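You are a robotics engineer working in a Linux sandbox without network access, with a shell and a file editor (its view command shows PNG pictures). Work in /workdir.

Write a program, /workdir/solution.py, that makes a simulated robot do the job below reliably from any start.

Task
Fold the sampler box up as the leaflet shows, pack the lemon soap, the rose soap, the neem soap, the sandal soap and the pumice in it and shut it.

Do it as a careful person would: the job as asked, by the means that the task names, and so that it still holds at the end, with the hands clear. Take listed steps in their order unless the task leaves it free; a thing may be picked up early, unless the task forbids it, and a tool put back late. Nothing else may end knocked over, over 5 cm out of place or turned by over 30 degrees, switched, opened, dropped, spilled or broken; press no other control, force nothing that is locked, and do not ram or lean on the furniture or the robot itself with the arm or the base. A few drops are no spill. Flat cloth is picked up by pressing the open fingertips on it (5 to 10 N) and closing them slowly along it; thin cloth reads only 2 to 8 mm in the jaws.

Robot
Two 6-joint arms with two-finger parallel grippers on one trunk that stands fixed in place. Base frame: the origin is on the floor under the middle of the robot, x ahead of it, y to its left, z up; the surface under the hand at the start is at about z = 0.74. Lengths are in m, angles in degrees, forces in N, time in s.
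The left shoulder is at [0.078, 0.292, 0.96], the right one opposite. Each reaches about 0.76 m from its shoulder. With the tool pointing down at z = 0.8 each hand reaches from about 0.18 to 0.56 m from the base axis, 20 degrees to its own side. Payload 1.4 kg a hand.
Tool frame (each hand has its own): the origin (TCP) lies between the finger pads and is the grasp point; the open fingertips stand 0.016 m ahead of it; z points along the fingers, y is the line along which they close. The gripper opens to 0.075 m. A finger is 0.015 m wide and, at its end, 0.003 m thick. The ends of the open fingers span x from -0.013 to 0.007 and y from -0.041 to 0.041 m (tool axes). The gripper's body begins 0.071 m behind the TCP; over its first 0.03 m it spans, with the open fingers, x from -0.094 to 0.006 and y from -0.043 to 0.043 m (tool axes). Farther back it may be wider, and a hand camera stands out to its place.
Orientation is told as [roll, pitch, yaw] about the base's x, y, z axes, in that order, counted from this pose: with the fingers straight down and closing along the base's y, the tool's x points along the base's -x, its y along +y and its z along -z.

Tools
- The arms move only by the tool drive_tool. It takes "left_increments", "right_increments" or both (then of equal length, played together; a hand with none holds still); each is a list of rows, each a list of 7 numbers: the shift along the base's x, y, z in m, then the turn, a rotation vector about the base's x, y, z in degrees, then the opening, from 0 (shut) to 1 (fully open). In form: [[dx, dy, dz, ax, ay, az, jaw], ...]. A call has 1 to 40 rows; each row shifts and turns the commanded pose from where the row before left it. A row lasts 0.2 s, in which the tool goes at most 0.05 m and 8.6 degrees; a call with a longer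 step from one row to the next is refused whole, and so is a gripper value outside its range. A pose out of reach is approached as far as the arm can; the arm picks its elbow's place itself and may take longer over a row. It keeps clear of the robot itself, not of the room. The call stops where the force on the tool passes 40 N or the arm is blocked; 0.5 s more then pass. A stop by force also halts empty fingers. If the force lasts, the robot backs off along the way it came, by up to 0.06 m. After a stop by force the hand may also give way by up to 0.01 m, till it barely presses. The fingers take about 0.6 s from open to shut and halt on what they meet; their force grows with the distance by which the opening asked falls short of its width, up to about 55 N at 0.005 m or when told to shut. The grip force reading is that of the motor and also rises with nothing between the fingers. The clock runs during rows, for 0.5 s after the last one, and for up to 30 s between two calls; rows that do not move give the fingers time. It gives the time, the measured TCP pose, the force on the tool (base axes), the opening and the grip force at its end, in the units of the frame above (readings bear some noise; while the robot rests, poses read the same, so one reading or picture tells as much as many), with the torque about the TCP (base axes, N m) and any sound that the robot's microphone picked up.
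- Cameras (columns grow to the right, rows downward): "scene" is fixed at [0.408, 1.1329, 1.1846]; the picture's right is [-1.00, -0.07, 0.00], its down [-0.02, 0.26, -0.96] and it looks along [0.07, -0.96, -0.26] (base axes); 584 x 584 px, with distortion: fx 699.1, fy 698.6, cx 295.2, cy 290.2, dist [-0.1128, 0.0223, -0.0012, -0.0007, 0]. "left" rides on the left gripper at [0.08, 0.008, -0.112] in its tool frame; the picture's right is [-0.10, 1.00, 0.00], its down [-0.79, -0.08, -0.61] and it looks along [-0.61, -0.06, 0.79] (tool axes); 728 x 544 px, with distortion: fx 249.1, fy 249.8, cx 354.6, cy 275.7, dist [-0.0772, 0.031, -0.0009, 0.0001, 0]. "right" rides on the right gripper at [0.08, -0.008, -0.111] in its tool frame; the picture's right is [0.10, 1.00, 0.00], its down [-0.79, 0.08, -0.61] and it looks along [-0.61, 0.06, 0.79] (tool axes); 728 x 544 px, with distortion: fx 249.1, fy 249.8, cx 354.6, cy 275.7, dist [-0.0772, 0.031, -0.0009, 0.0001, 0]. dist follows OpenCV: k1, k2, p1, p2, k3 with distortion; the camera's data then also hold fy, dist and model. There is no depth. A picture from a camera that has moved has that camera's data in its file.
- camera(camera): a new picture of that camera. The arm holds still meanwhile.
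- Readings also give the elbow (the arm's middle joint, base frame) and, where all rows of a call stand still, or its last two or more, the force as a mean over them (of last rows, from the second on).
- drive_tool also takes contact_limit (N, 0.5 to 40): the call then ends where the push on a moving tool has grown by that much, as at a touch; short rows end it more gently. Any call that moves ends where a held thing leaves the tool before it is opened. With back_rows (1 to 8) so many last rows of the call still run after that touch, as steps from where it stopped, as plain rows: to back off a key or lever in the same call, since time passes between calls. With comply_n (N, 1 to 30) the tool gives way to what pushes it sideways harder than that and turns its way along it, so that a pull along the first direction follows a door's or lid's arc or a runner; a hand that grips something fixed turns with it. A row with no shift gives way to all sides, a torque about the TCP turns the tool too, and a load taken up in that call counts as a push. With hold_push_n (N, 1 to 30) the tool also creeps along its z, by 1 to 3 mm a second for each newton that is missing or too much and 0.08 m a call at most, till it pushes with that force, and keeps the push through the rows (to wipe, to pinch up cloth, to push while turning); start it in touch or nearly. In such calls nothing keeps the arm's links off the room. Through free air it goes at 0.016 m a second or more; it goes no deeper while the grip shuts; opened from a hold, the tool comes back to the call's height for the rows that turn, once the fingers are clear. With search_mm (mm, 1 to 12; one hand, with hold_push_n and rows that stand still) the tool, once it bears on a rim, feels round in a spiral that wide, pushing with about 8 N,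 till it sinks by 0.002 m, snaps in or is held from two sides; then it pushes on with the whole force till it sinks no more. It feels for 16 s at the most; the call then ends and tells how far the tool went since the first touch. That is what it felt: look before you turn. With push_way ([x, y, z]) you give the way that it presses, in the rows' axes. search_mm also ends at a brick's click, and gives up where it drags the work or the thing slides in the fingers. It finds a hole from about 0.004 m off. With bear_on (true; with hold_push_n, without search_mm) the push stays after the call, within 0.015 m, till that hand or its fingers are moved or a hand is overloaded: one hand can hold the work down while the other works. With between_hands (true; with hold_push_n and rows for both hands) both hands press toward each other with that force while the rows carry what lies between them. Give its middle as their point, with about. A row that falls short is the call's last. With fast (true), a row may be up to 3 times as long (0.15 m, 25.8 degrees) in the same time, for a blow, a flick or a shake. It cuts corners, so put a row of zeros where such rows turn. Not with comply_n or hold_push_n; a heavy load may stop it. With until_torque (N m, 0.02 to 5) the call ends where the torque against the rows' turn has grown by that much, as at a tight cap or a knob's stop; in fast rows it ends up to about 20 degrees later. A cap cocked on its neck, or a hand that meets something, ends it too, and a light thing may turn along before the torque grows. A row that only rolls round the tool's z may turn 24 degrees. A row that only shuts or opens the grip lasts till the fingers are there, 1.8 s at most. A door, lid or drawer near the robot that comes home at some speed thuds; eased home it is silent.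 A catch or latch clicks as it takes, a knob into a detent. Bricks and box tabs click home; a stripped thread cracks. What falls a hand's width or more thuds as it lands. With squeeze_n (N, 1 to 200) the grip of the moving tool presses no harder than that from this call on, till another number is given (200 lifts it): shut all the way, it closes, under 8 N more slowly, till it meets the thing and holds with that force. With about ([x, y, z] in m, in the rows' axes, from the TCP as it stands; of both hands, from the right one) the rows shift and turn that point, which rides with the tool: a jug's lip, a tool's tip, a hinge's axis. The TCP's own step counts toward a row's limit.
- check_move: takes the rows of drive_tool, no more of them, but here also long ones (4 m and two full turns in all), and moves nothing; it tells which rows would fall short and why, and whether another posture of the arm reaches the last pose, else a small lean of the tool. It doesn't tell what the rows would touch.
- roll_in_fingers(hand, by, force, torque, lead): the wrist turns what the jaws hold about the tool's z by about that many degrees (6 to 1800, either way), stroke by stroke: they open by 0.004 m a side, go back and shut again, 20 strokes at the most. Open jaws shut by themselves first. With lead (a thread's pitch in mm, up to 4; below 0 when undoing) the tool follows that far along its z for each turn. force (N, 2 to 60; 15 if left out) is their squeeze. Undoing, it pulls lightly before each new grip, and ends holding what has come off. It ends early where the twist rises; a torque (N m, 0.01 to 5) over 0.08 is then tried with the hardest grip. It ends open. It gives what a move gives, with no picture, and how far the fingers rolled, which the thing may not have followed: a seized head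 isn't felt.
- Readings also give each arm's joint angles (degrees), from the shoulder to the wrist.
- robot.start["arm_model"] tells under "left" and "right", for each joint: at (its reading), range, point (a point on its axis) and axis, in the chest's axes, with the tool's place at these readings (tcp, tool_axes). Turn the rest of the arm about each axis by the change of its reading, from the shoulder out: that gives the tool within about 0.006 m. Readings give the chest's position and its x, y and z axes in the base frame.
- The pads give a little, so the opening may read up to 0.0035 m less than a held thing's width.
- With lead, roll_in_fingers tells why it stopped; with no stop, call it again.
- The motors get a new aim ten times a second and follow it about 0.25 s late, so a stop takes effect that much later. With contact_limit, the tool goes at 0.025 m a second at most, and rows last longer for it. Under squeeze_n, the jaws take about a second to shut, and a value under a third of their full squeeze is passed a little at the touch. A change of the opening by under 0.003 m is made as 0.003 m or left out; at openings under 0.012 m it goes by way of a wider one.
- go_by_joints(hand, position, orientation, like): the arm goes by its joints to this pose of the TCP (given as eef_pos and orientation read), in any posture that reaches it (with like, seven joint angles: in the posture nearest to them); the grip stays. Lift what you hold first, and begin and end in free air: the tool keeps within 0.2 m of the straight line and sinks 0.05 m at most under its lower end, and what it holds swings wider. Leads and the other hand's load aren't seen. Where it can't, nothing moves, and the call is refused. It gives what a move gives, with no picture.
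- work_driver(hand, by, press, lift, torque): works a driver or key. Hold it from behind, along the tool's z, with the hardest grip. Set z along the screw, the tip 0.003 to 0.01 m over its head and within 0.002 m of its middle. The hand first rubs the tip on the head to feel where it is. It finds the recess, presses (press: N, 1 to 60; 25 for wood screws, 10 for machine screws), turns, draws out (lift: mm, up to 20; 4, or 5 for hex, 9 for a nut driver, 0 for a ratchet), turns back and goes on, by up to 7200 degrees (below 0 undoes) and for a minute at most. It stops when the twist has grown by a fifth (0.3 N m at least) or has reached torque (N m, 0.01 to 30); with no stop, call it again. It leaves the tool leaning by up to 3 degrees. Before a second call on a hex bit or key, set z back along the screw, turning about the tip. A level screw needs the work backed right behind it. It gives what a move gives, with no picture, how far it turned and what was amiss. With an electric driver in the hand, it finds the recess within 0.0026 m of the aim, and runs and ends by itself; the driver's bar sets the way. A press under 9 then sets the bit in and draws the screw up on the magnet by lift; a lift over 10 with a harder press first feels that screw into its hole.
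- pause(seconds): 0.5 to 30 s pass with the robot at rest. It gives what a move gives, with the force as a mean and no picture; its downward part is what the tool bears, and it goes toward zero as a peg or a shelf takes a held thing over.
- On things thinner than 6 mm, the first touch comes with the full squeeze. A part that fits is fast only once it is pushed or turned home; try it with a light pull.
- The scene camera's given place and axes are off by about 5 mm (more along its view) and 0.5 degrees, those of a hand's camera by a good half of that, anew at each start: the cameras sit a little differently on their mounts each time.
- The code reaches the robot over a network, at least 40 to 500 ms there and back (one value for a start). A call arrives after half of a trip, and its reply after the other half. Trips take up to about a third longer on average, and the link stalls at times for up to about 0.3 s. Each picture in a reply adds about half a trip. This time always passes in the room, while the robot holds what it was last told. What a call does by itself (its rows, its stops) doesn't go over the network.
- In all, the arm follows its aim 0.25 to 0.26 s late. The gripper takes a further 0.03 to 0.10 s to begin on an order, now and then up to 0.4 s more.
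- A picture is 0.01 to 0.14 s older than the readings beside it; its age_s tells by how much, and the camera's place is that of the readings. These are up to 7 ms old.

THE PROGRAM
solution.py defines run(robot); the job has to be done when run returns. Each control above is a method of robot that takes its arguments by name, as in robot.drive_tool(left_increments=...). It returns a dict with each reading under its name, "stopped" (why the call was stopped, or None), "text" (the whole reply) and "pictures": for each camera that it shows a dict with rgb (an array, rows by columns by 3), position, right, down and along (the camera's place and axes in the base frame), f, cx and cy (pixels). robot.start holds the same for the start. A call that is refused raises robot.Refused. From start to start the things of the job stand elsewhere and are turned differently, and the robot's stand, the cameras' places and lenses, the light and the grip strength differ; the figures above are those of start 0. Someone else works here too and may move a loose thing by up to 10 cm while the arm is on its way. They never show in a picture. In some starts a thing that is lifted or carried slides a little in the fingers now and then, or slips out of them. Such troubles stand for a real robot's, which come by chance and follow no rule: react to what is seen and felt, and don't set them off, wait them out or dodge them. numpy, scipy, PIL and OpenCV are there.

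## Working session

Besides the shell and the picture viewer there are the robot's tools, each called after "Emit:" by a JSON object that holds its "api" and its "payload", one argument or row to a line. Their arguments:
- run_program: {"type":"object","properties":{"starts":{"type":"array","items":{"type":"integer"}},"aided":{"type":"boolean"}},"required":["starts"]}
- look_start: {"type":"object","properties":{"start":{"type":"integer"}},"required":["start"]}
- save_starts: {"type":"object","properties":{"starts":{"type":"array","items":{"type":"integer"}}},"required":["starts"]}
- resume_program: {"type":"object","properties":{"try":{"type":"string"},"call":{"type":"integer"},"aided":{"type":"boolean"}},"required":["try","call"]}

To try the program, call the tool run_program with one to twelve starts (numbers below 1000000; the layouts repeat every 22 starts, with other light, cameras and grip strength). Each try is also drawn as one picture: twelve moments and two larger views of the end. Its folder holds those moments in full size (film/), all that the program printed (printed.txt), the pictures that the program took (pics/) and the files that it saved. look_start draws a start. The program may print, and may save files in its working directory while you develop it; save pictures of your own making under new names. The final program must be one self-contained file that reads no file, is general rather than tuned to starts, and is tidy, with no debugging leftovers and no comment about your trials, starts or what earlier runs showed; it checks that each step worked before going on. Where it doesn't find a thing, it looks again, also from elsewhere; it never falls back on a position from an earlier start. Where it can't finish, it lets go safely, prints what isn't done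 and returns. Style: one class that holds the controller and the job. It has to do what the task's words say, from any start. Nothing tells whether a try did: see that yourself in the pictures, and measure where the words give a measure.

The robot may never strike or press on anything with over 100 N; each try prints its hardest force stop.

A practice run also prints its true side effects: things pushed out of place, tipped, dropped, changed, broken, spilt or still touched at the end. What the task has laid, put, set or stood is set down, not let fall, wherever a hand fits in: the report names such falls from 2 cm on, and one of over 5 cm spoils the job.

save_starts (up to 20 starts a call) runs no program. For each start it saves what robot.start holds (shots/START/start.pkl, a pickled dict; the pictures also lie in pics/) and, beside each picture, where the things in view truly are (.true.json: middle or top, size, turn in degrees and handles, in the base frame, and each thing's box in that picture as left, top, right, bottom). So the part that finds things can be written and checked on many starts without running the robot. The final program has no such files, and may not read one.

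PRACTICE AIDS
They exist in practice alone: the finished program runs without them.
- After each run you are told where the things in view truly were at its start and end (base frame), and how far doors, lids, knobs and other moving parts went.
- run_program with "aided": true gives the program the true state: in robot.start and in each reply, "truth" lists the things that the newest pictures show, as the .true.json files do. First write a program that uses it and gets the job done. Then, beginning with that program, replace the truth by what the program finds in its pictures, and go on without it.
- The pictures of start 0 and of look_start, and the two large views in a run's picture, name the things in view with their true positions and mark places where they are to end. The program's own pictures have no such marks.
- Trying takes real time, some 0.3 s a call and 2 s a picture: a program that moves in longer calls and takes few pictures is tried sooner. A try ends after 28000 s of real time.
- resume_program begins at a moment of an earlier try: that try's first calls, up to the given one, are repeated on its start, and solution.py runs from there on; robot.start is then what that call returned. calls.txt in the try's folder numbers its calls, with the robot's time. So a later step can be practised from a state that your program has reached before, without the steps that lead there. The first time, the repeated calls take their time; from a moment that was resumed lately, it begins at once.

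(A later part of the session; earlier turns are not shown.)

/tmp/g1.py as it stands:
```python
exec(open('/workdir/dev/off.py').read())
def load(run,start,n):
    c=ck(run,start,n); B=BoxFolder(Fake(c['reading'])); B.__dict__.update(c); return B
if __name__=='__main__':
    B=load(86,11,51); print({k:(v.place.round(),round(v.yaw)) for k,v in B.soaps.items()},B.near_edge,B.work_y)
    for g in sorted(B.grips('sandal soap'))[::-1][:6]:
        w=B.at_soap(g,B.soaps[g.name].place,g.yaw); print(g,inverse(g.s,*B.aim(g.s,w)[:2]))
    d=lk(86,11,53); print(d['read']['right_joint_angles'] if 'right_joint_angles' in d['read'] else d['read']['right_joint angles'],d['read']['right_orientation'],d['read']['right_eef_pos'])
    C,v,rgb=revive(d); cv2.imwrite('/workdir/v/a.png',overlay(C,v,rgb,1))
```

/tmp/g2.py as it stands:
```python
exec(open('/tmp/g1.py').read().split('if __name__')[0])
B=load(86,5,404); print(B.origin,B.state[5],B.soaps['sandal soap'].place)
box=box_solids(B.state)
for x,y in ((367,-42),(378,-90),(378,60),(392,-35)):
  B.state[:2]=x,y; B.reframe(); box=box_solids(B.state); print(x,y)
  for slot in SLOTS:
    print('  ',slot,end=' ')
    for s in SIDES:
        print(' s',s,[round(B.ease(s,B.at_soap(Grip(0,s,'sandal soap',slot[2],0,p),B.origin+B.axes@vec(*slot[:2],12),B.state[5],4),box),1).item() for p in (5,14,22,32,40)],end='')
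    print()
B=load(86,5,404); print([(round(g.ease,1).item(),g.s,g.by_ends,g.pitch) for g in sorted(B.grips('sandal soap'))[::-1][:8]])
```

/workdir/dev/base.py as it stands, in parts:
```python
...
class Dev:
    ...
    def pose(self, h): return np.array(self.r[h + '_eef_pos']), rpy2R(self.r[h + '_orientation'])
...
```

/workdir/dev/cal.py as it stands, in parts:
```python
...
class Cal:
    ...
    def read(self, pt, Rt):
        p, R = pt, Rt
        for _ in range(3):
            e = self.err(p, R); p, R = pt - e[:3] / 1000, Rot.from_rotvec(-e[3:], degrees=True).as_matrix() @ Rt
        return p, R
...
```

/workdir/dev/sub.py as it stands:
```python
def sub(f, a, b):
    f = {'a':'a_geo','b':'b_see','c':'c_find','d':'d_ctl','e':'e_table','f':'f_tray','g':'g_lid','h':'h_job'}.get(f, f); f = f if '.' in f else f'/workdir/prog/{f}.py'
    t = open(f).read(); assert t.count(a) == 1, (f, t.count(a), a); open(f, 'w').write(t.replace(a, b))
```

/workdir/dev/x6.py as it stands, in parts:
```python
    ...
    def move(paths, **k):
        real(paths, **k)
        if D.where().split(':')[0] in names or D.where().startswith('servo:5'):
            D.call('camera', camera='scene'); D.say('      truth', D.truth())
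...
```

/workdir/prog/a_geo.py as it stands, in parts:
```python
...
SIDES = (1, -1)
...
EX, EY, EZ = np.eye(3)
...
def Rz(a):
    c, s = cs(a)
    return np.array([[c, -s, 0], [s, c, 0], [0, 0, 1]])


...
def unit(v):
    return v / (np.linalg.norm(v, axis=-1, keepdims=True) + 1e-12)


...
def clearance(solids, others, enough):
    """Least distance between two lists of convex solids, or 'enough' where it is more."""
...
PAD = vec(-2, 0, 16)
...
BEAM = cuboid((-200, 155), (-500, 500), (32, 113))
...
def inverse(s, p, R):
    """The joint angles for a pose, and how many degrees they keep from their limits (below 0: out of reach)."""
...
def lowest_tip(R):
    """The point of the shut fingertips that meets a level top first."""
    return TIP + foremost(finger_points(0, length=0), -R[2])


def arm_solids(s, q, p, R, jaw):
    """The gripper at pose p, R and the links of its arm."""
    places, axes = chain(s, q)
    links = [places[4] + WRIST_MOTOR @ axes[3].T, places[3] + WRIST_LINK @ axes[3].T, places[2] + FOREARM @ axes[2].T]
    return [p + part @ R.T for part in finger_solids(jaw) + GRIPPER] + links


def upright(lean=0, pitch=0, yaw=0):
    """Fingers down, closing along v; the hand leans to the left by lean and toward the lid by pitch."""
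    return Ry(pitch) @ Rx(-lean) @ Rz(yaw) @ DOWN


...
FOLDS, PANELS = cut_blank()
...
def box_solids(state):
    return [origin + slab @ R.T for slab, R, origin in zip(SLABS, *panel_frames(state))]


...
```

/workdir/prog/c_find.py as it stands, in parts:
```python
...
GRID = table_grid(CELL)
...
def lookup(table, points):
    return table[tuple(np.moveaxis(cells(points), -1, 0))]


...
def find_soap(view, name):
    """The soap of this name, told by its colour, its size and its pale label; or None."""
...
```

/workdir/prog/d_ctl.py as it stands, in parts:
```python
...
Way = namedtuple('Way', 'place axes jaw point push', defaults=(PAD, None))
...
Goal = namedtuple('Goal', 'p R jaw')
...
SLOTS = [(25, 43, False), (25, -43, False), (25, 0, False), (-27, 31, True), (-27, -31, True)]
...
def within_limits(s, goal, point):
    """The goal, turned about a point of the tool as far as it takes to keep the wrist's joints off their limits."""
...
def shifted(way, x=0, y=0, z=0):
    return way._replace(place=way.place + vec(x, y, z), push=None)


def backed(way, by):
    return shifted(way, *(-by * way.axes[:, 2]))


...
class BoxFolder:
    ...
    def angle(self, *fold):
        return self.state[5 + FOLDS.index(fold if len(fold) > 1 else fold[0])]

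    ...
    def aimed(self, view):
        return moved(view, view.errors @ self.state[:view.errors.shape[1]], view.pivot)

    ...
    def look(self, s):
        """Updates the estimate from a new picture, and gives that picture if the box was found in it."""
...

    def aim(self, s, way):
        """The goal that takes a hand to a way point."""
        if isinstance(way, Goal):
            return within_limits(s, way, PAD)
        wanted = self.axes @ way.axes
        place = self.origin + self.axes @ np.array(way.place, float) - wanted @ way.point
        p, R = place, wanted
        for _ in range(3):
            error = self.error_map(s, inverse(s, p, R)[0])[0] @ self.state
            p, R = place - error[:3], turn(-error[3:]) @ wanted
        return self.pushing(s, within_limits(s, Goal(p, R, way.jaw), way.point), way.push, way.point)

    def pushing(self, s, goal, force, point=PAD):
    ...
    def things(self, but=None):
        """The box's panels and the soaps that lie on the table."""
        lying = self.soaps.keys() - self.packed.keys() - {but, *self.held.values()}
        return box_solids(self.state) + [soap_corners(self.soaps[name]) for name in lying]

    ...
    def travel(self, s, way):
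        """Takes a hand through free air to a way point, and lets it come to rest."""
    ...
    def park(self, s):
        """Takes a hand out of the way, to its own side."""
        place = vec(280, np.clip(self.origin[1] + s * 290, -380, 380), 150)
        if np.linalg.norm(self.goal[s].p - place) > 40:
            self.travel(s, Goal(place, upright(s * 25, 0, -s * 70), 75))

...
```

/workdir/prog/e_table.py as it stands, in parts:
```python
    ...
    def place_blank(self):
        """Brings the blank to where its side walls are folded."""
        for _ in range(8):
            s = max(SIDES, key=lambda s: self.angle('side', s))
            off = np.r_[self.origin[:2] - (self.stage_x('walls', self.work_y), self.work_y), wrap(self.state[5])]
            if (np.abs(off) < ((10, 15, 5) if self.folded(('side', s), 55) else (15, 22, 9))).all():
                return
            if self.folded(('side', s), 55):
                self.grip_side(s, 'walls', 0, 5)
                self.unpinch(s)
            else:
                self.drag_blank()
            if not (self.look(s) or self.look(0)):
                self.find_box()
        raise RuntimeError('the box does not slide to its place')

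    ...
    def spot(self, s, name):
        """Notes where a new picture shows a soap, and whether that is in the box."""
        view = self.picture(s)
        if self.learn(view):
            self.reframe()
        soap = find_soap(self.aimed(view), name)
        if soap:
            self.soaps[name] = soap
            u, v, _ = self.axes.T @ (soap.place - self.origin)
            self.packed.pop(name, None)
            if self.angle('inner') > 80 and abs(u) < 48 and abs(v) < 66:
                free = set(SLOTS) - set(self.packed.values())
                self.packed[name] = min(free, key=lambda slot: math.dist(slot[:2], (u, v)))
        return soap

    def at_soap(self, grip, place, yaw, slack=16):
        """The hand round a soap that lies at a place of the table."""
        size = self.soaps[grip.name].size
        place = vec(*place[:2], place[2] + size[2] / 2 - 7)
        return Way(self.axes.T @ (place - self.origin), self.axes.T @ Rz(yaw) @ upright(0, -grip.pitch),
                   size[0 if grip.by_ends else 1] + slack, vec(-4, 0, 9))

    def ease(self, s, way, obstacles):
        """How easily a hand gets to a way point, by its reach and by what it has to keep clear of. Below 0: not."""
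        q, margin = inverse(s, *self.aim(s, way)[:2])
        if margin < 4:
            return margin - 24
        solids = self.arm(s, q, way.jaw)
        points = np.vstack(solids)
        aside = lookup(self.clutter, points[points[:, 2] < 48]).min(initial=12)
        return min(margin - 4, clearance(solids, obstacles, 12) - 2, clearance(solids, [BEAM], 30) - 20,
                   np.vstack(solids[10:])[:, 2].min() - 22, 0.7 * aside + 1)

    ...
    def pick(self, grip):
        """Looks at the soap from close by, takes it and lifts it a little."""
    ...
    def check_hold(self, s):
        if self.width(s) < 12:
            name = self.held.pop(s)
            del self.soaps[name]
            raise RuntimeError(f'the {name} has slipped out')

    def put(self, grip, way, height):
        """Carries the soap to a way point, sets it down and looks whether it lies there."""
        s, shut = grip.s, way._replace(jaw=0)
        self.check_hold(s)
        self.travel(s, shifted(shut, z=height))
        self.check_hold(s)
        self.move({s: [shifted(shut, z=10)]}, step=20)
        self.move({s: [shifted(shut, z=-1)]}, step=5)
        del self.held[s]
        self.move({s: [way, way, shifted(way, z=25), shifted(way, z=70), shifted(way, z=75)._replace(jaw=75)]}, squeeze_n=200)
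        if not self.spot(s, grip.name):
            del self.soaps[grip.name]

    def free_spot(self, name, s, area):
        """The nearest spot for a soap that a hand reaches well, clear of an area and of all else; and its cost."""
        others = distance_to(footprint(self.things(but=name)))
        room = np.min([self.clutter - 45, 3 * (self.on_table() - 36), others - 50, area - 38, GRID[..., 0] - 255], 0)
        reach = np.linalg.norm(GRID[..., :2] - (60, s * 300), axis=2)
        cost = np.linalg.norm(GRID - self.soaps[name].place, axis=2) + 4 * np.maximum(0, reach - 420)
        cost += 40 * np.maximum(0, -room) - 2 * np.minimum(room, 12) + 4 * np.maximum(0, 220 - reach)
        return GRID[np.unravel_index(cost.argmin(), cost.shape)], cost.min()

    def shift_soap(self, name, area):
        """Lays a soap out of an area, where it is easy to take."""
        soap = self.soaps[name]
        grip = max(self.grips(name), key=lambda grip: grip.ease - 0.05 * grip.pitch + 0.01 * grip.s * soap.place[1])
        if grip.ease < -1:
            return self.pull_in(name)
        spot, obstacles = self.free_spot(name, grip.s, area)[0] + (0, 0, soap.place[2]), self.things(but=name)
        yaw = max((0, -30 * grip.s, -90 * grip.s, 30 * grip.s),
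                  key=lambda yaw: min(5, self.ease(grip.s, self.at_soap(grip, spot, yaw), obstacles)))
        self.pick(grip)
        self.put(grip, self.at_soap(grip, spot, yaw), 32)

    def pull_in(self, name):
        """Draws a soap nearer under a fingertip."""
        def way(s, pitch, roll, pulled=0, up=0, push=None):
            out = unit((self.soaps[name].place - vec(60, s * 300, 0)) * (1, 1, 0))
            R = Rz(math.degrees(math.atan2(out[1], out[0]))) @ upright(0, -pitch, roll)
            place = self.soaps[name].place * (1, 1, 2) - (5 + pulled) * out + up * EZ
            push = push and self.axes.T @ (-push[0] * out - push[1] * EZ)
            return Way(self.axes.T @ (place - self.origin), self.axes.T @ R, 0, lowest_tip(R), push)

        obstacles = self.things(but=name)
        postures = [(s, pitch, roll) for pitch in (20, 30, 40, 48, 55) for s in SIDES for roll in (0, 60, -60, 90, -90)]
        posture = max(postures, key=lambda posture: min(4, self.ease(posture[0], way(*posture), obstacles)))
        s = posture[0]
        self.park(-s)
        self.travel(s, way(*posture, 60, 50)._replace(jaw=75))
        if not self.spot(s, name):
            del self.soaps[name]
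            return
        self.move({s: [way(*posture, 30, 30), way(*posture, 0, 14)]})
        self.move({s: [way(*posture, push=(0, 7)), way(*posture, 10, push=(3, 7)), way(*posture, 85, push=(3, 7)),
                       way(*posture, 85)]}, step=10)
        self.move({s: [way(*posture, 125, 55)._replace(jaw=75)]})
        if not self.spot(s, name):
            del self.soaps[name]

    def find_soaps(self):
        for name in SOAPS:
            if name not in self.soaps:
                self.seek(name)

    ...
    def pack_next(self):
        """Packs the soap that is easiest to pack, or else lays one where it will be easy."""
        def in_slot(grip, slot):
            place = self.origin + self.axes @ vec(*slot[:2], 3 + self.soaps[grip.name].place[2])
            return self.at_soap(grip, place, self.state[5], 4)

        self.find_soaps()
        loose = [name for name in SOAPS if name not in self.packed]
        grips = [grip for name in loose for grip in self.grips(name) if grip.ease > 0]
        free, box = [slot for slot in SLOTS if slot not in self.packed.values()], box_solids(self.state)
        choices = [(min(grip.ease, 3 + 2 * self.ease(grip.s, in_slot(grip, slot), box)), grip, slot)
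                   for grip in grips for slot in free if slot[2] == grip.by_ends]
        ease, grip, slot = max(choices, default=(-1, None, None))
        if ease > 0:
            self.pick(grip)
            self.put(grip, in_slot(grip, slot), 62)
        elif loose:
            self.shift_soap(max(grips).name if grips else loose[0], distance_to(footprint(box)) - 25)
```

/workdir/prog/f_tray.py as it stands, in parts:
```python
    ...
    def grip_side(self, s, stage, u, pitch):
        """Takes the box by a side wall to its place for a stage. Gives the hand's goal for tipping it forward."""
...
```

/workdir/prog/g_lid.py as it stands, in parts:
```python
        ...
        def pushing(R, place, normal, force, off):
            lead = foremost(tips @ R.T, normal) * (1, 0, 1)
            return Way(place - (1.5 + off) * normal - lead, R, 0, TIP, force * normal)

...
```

```bash
cd /workdir && python3 - <<'E'
exec(open('dev/sub.py').read())
sub('d','''    def aim(self, s, way):
        """The goal that takes a hand to a way point."""
        if isinstance(way, Goal):
            return within_limits(s, way, PAD)
        wanted = self.axes @ way.axes
''','''    def pose(self, s, way):
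        """What a hand's readings are when it is at a way point."""
        wanted = self.axes @ way.axes
''')
sub('d','''        return self.pushing(s, within_limits(s, Goal(p, R, way.jaw), way.point), way.push, way.point)
''','''        return Goal(p, R, way.jaw)

    def aim(self, s, way):
        """The goal that takes a hand to a way point."""
        if isinstance(way, Goal):
            return within_limits(s, way, PAD)
        return self.pushing(s, within_limits(s, self.pose(s, way), way.point), way.push, way.point)
''')
sub('e','''        q, margin = inverse(s, *self.aim(s, way)[:2])
        if margin < 4:''','''        p, R, _ = self.pose(s, way)
        q, margin = inverse(s, p, R)
        if margin < 4:''')
sub('e','''        return min(margin - 4, clearance(solids, obstacles, 12) - 2, clearance(solids, [BEAM], 30) - 20,
                   np.vstack(solids[10:])[:, 2].min() - 22, 0.7 * aside + 1)''','''        beam = clearance(solids + arm_solids(s, q, p, R, way.jaw), [BEAM], 30)
        return min(margin - 4, clearance(solids, obstacles, 12) - 2, beam - 14, 0.7 * aside + 1,
                   np.vstack(solids[10:])[:, 2].min() - 22, 0.1 * (s * p[1] + 210))''')
sub('e','''                self.grip_side(s, 'walls', 0, 5)''','''                self.grip_side(s, 'walls', 0, 13)''')
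sub('e','''            s = max(SIDES, key=lambda s: self.angle('side', s))''','''            s = max(SIDES, key=lambda s: self.angle('side', s) - 15 * s * self.far)''')
sub('e','''        soap = find_soap(self.aimed(view), name)
        if soap:
            self.soaps[name] = soap
            u, v, _ = self.axes.T @ (soap.place - self.origin)
            self.packed.pop(name, None)
            if self.angle('inner') > 80 and abs(u) < 48 and abs(v) < 66:
                free = set(SLOTS) - set(self.packed.values())
                self.packed[name] = min(free, key=lambda slot: math.dist(slot[:2], (u, v)))
        return soap
''','''        soap = find_soap(self.aimed(view), name)
        if not soap or soap.match < 0.8 and lookup(self.clutter, soap.place) < 8:
            return None
        self.soaps[name] = soap
        u, v, _ = self.axes.T @ (soap.place - self.origin)
        self.packed.pop(name, None)
        if self.locked and abs(u) < 48 and abs(v) < 66:
            free = set(SLOTS) - set(self.packed.values())
            self.packed[name] = min(free, key=lambda slot: math.dist(slot[:2], (u, v)))
        return soap
''')
sub('e','''    def put(self, grip, way, height):
        """Carries the soap to a way point, sets it down and looks whether it lies there."""
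        s, shut = grip.s, way._replace(jaw=0)
        self.check_hold(s)
        self.travel(s, shifted(shut, z=height))
        self.check_hold(s)
''','''    def put(self, grip, way, in_box=False):
        """Carries the soap to a way point, sets it down and looks whether it lies there."""
        s, shut = grip.s, way._replace(jaw=0)
        self.check_hold(s)
        self.travel(s, shifted(shut, z=62 if in_box else 32))
        if in_box:
            if not (self.look(s) or self.look(0)):
                raise RuntimeError('the box is not to be seen')
            self.travel(s, shifted(shut, z=58))
        self.check_hold(s)
''')
sub('e','''        self.move({s: [way, way, shifted(way, z=25), shifted(way, z=70), shifted(way, z=75)._replace(jaw=75)]}, squeeze_n=200)
''','''        above = shifted(way, (25 - way.place[0]) * in_box, 0, 80)._replace(jaw=75)
        self.move({s: [way, way, shifted(way, z=25), shifted(way, z=70), above]}, squeeze_n=200)
''')
sub('e','''        self.put(grip, self.at_soap(grip, spot, yaw), 32)''','''        self.put(grip, self.at_soap(grip, spot, yaw))''')
sub('e','''            return self.pull_in(name)
''','''            return self.slide_soap(name, area)
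''')
t=open('prog/e_table.py').read(); a=t.index('    def pull_in'); b=t.index('    def find_soaps')
t=t[:a]+'''    def slide_soap(self, name, area):
        """Slides a soap that can't be taken where it lies, under a fingertip, toward where it can."""
        def on_top(s, pitch, roll):
            place = self.soaps[name].place * (1, 1, 2)
            R = self.axes.T @ Rz(math.degrees(math.atan2(place[1] - s * 300, place[0] - 60))) @ upright(0, -pitch, roll)
            return Way(self.axes.T @ (place - self.origin), R, 0, lowest_tip(R))

        obstacles = self.things(but=name)
        postures = [(s, pitch, roll) for pitch in (20, -20, 30, 40, 48, 55) for s in SIDES for roll in (0, 60, -60, 90, -90)]
        posture = max(postures, key=lambda posture: min(4, self.ease(posture[0], on_top(*posture), obstacles)))
        s = posture[0]
        self.park(-s)
        self.travel(s, backed(on_top(*posture), 75)._replace(jaw=75))
        if self.spot(s, name):
            way, stroke = on_top(*posture), self.free_spot(name, s, area)[0] - self.soaps[name].place * (1, 1, 0)
            ahead, length = self.axes.T @ unit(stroke), np.clip(np.linalg.norm(stroke) + 10, 40, 90)
            end = shifted(way, *(length * ahead))
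            self.move({s: [backed(way, 40), shifted(way, z=14)]})
            self.move({s: [shifted(way, *(by * ahead))._replace(push=pull * ahead - 7 * EZ)
                           for by, pull in ((0, 0), (5, 3), (length, 3))] + [end]}, step=8)
            self.move({s: [shifted(end, z=20), backed(end, 75)._replace(jaw=75)]})
        if not self.spot(s, name):
            del self.soaps[name]

'''+t[b:]
open('prog/e_table.py','w').write(t)
sub('e','''        free, box = [slot for slot in SLOTS if slot not in self.packed.values()], box_solids(self.state)
        choices = [(min(grip.ease, 3 + 2 * self.ease(grip.s, in_slot(grip, slot), box)), grip, slot)
                   for grip in grips for slot in free if slot[2] == grip.by_ends]
        ease, grip, slot = max(choices, default=(-1, None, None))
        if ease > 0:
            self.pick(grip)
            self.put(grip, in_slot(grip, slot), 62)
''','''        free, box = [slot for slot in SLOTS if slot not in self.packed.values()], box_solids(self.state)
        ends = [box[FOLDS.index(fold)] for fold in ('front', 'inner', 'back', 'lid', 'flap')]
        choices = [(min(grip.ease, self.ease(grip.s, in_slot(grip, slot), ends)), grip, slot)
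                   for grip in grips for slot in free if slot[2] == grip.by_ends and grip.pitch < 35]
        choices = [(min(ease, 3) - 0.1 * grip.pitch, grip, slot) for ease, grip, slot in choices if ease > 0]
        if choices:
            _, grip, slot = max(choices)
            self.pick(grip)
            self.put(grip, in_slot(grip, slot), True)
''')
sub('e','''        cost = np.linalg.norm(GRID - self.soaps[name].place, axis=2) + 4 * np.maximum(0, reach - 420)''','''        cost = np.linalg.norm(GRID - self.soaps[name].place, axis=2) + 4 * np.maximum(0, reach - 410)''')
E
sed -i 's/,1).item() for p/,1)+0 for p/; s/\[round(B.ease(s,B.at_soap/[round(float(B.ease(s,B.at_soap/; s/B.state\[5\],4),box),1)+0/B.state[5],4),[box[k] for k in (1,3,4,5,6)])),1)/' /tmp/g2.py; python3 /tmp/g2.py; (python3 /tmp/m3.py 0 1 2 3 4 5 6 7 8 9 10 > /tmp/o1 &  python3 /tmp/m3.py 11 12 13 14 15 16 17 18 19 20 21 > /tmp/o2; wait); cat /tmp/o1 /tmp/o2
```

```text
[363.8 -40.9  -0. ] -0.18937826212662415 [ 475.6 -259.4    9. ]
367 -42
   (25, 43, False)  s 1 [9.4, 9.4, 9.4, 9.4, 9.4] s -1 [9.4, 9.4, 9.4, 9.4, 9.4]
   (25, -43, False)  s 1 [2.3, 9.4, 9.4, 9.4, 9.4] s -1 [4.0, 9.4, 9.4, 9.4, 9.4]
   (25, 0, False)  s 1 [9.4, 9.4, 9.4, 9.4, 9.4] s -1 [7.5, 9.4, 9.4, 9.4, 9.4]
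   (-27, 31, True)  s 1 [9.4, 8.6, 2.3, -2.0, -2.0] s -1 [9.4, 8.6, 2.3, -2.0, -2.0]
   (-27, -31, True)  s 1 [9.4, 8.6, 2.3, -2.0, -2.0] s -1 [9.4, 8.6, 2.3, -2.0, -2.0]
378 -90
   (25, 43, False)  s 1 [9.4, 9.4, 9.4, 9.4, 9.4] s -1 [9.4, 9.4, 9.4, 9.4, 9.4]
   (25, -43, False)  s 1 [-120.0, -60.8, 4.6, 6.6, 6.7] s -1 [-0.1, 9.4, 9.4, 9.4, 9.4]
   (25, 0, False)  s 1 [-42.2, 9.4, 9.4, 9.4, 9.4] s -1 [3.2, 9.4, 9.4, 9.4, 9.4]
   (-27, 31, True)  s 1 [9.4, 8.6, 2.3, -2.0, -2.0] s -1 [9.4, 8.6, 2.3, -2.0, -2.0]
   (-27, -31, True)  s 1 [-20.4, 7.8, 2.3, -2.0, -2.0] s -1 [9.4, 8.6, 2.3, -2.0, -2.0]
378 60
   (25, 43, False)  s 1 [5.8, 9.4, 9.4, 9.4, 9.4] s -1 [-66.3, 7.7, 9.4, 9.4, 9.4]
   (25, -43, False)  s 1 [9.4, 9.4, 9.4, 9.4, 9.4] s -1 [9.4, 9.4, 9.4, 9.4, 9.4]
   (25, 0, False)  s 1 [7.0, 9.4, 9.4, 9.4, 9.4] s -1 [9.4, 9.4, 9.4, 9.4, 9.4]
   (-27, 31, True)  s 1 [9.4, 8.6, 2.3, -2.0, -2.0] s -1 [9.4, 8.6, 2.3, -2.0, -2.0]
   (-27, -31, True)  s 1 [9.4, 8.6, 2.3, -2.0, -2.0] s -1 [9.4, 8.6, 2.3, -2.0, -2.0]
392 -35
   (25, 43, False)  s 1 [9.4, 9.4, 9.4, 9.4, 9.4] s -1 [9.4, 9.4, 9.4, 9.4, 9.4]
   (25, -43, False)  s 1 [-43.9, 9.4, 9.4, 9.4, 9.4] s -1 [3.7, 9.4, 9.4, 9.4, 9.4]
   (25, 0, False)  s 1 [9.4, 9.4, 9.4, 9.4, 9.4] s -1 [7.0, 9.4, 9.4, 9.4, 9.4]
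   (-27, 31, True)  s 1 [9.4, 8.6, 2.3, -2.0, -2.0] s -1 [9.4, 8.6, 2.3, -2.0, -2.0]
   (-27, -31, True)  s 1 [9.4, 8.6, 2.3, -2.0, -2.0] s -1 [9.4, 8.6, 2.3, -2.0, -2.0]
[(9.399999618530273, -1, True, 5), (9.399999618530273, -1, True, 32), (9.399999618530273, -1, True, 22), (9.399999618530273, -1, True, 14), (9.399999618530273, -1, True, 5), (9.399999618530273, -1, False, 32), (9.399999618530273, -1, False, 22), (9.399999618530273, -1, False, 14)]
0 near 260 left 357 y -15.0 [367, 398, 378] cost 6  san e9 s-1 p5 | left over [] | hard [] 1s
1 near 214 left 299 y -25.0 [358, 398, 378] cost 3  | left over [] | hard [] 1s
2 near 164 left 255 y -35.0 [358, 388, 378] cost 40  lem e9 s1 p5 ros e9 s-1 p5 san e9 s-1 p5 pum e9 s1 p5 | left over [] | hard ['nee'] 2s
3 near 260 left 238 y -55.0 [367, 398, 378] cost 0  | left over [] | hard ['san'] 1s
4 near 263 left 398 y 55.0 [370, 398, 376] cost 3  | left over [] | hard [] 1s
5 near 163 left 303 y -35.0 [358, 380, 378] cost 72  | left over [] | hard [] 1s
6 near 160 left 238 y -75.0 [358, 398, 378] cost 5  | left over [] | hard [] 1s
7 near 216 left 259 y -55.0 [358, 398, 378] cost 0  | left over [] | hard [] 1s
8 near 258 left 348 y 35.0 [365, 398, 378] cost 0  | left over [] | hard [] 1s
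9 near 215 left 344 y 35.0 [358, 398, 378] cost 0  san e9 s-1 p5 | left over [] | hard [] 1s
10 near 211 left 351 y 25.0 [358, 398, 378] cost 3  | left over [] | hard [] 1s
11 near 173 left 262 y -45.0 [358, 380, 378] cost 72  lem e9 s1 p5 ros e9 s-1 p5 san e-3 s-1 p5 pum e9 s1 p5 | left over [] | hard [] 2s
12 near 262 left 306 y -45.0 [369, 398, 378] cost 0  | left over [] | hard [] 1s
13 near 209 left 394 y 45.0 [358, 398, 378] cost 0  | left over [] | hard [] 1s
14 near 256 left 189 y -95.0 [363, 398, 378] cost 32  nee e9 s1 p32 | left over [] | hard ['lem'] 1s
15 near 163 left 239 y -95.0 [358, 398, 378] cost 25  san e9 s-1 p5 | left over [] | hard ['nee'] 1s
16 near 217 left 202 y -95.0 [358, 398, 378] cost 25  lem e9 s1 p14 pum e9 s1 p5 | left over [] | hard [] 1s
17 near 260 left 351 y 45.0 [367, 398, 378] cost 0  | left over [] | hard [] 1s
18 near 175 left 254 y -75.0 [358, 398, 378] cost 5  | left over [] | hard ['san'] 1s
19 near 215 left 395 y 35.0 [358, 398, 378] cost 0  | left over [] | hard [] 1s
20 near 165 left 245 y -85.0 [352, 378, 368] cost 86  | left over [] | hard [] 1s
21 near 316 left 198 y -35.0 [385, 418, 392] cost 6  lem e9 s1 p5 nee e9 s1 p14 pum e5 s1 p40 | left over [] | hard [] 1s
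```

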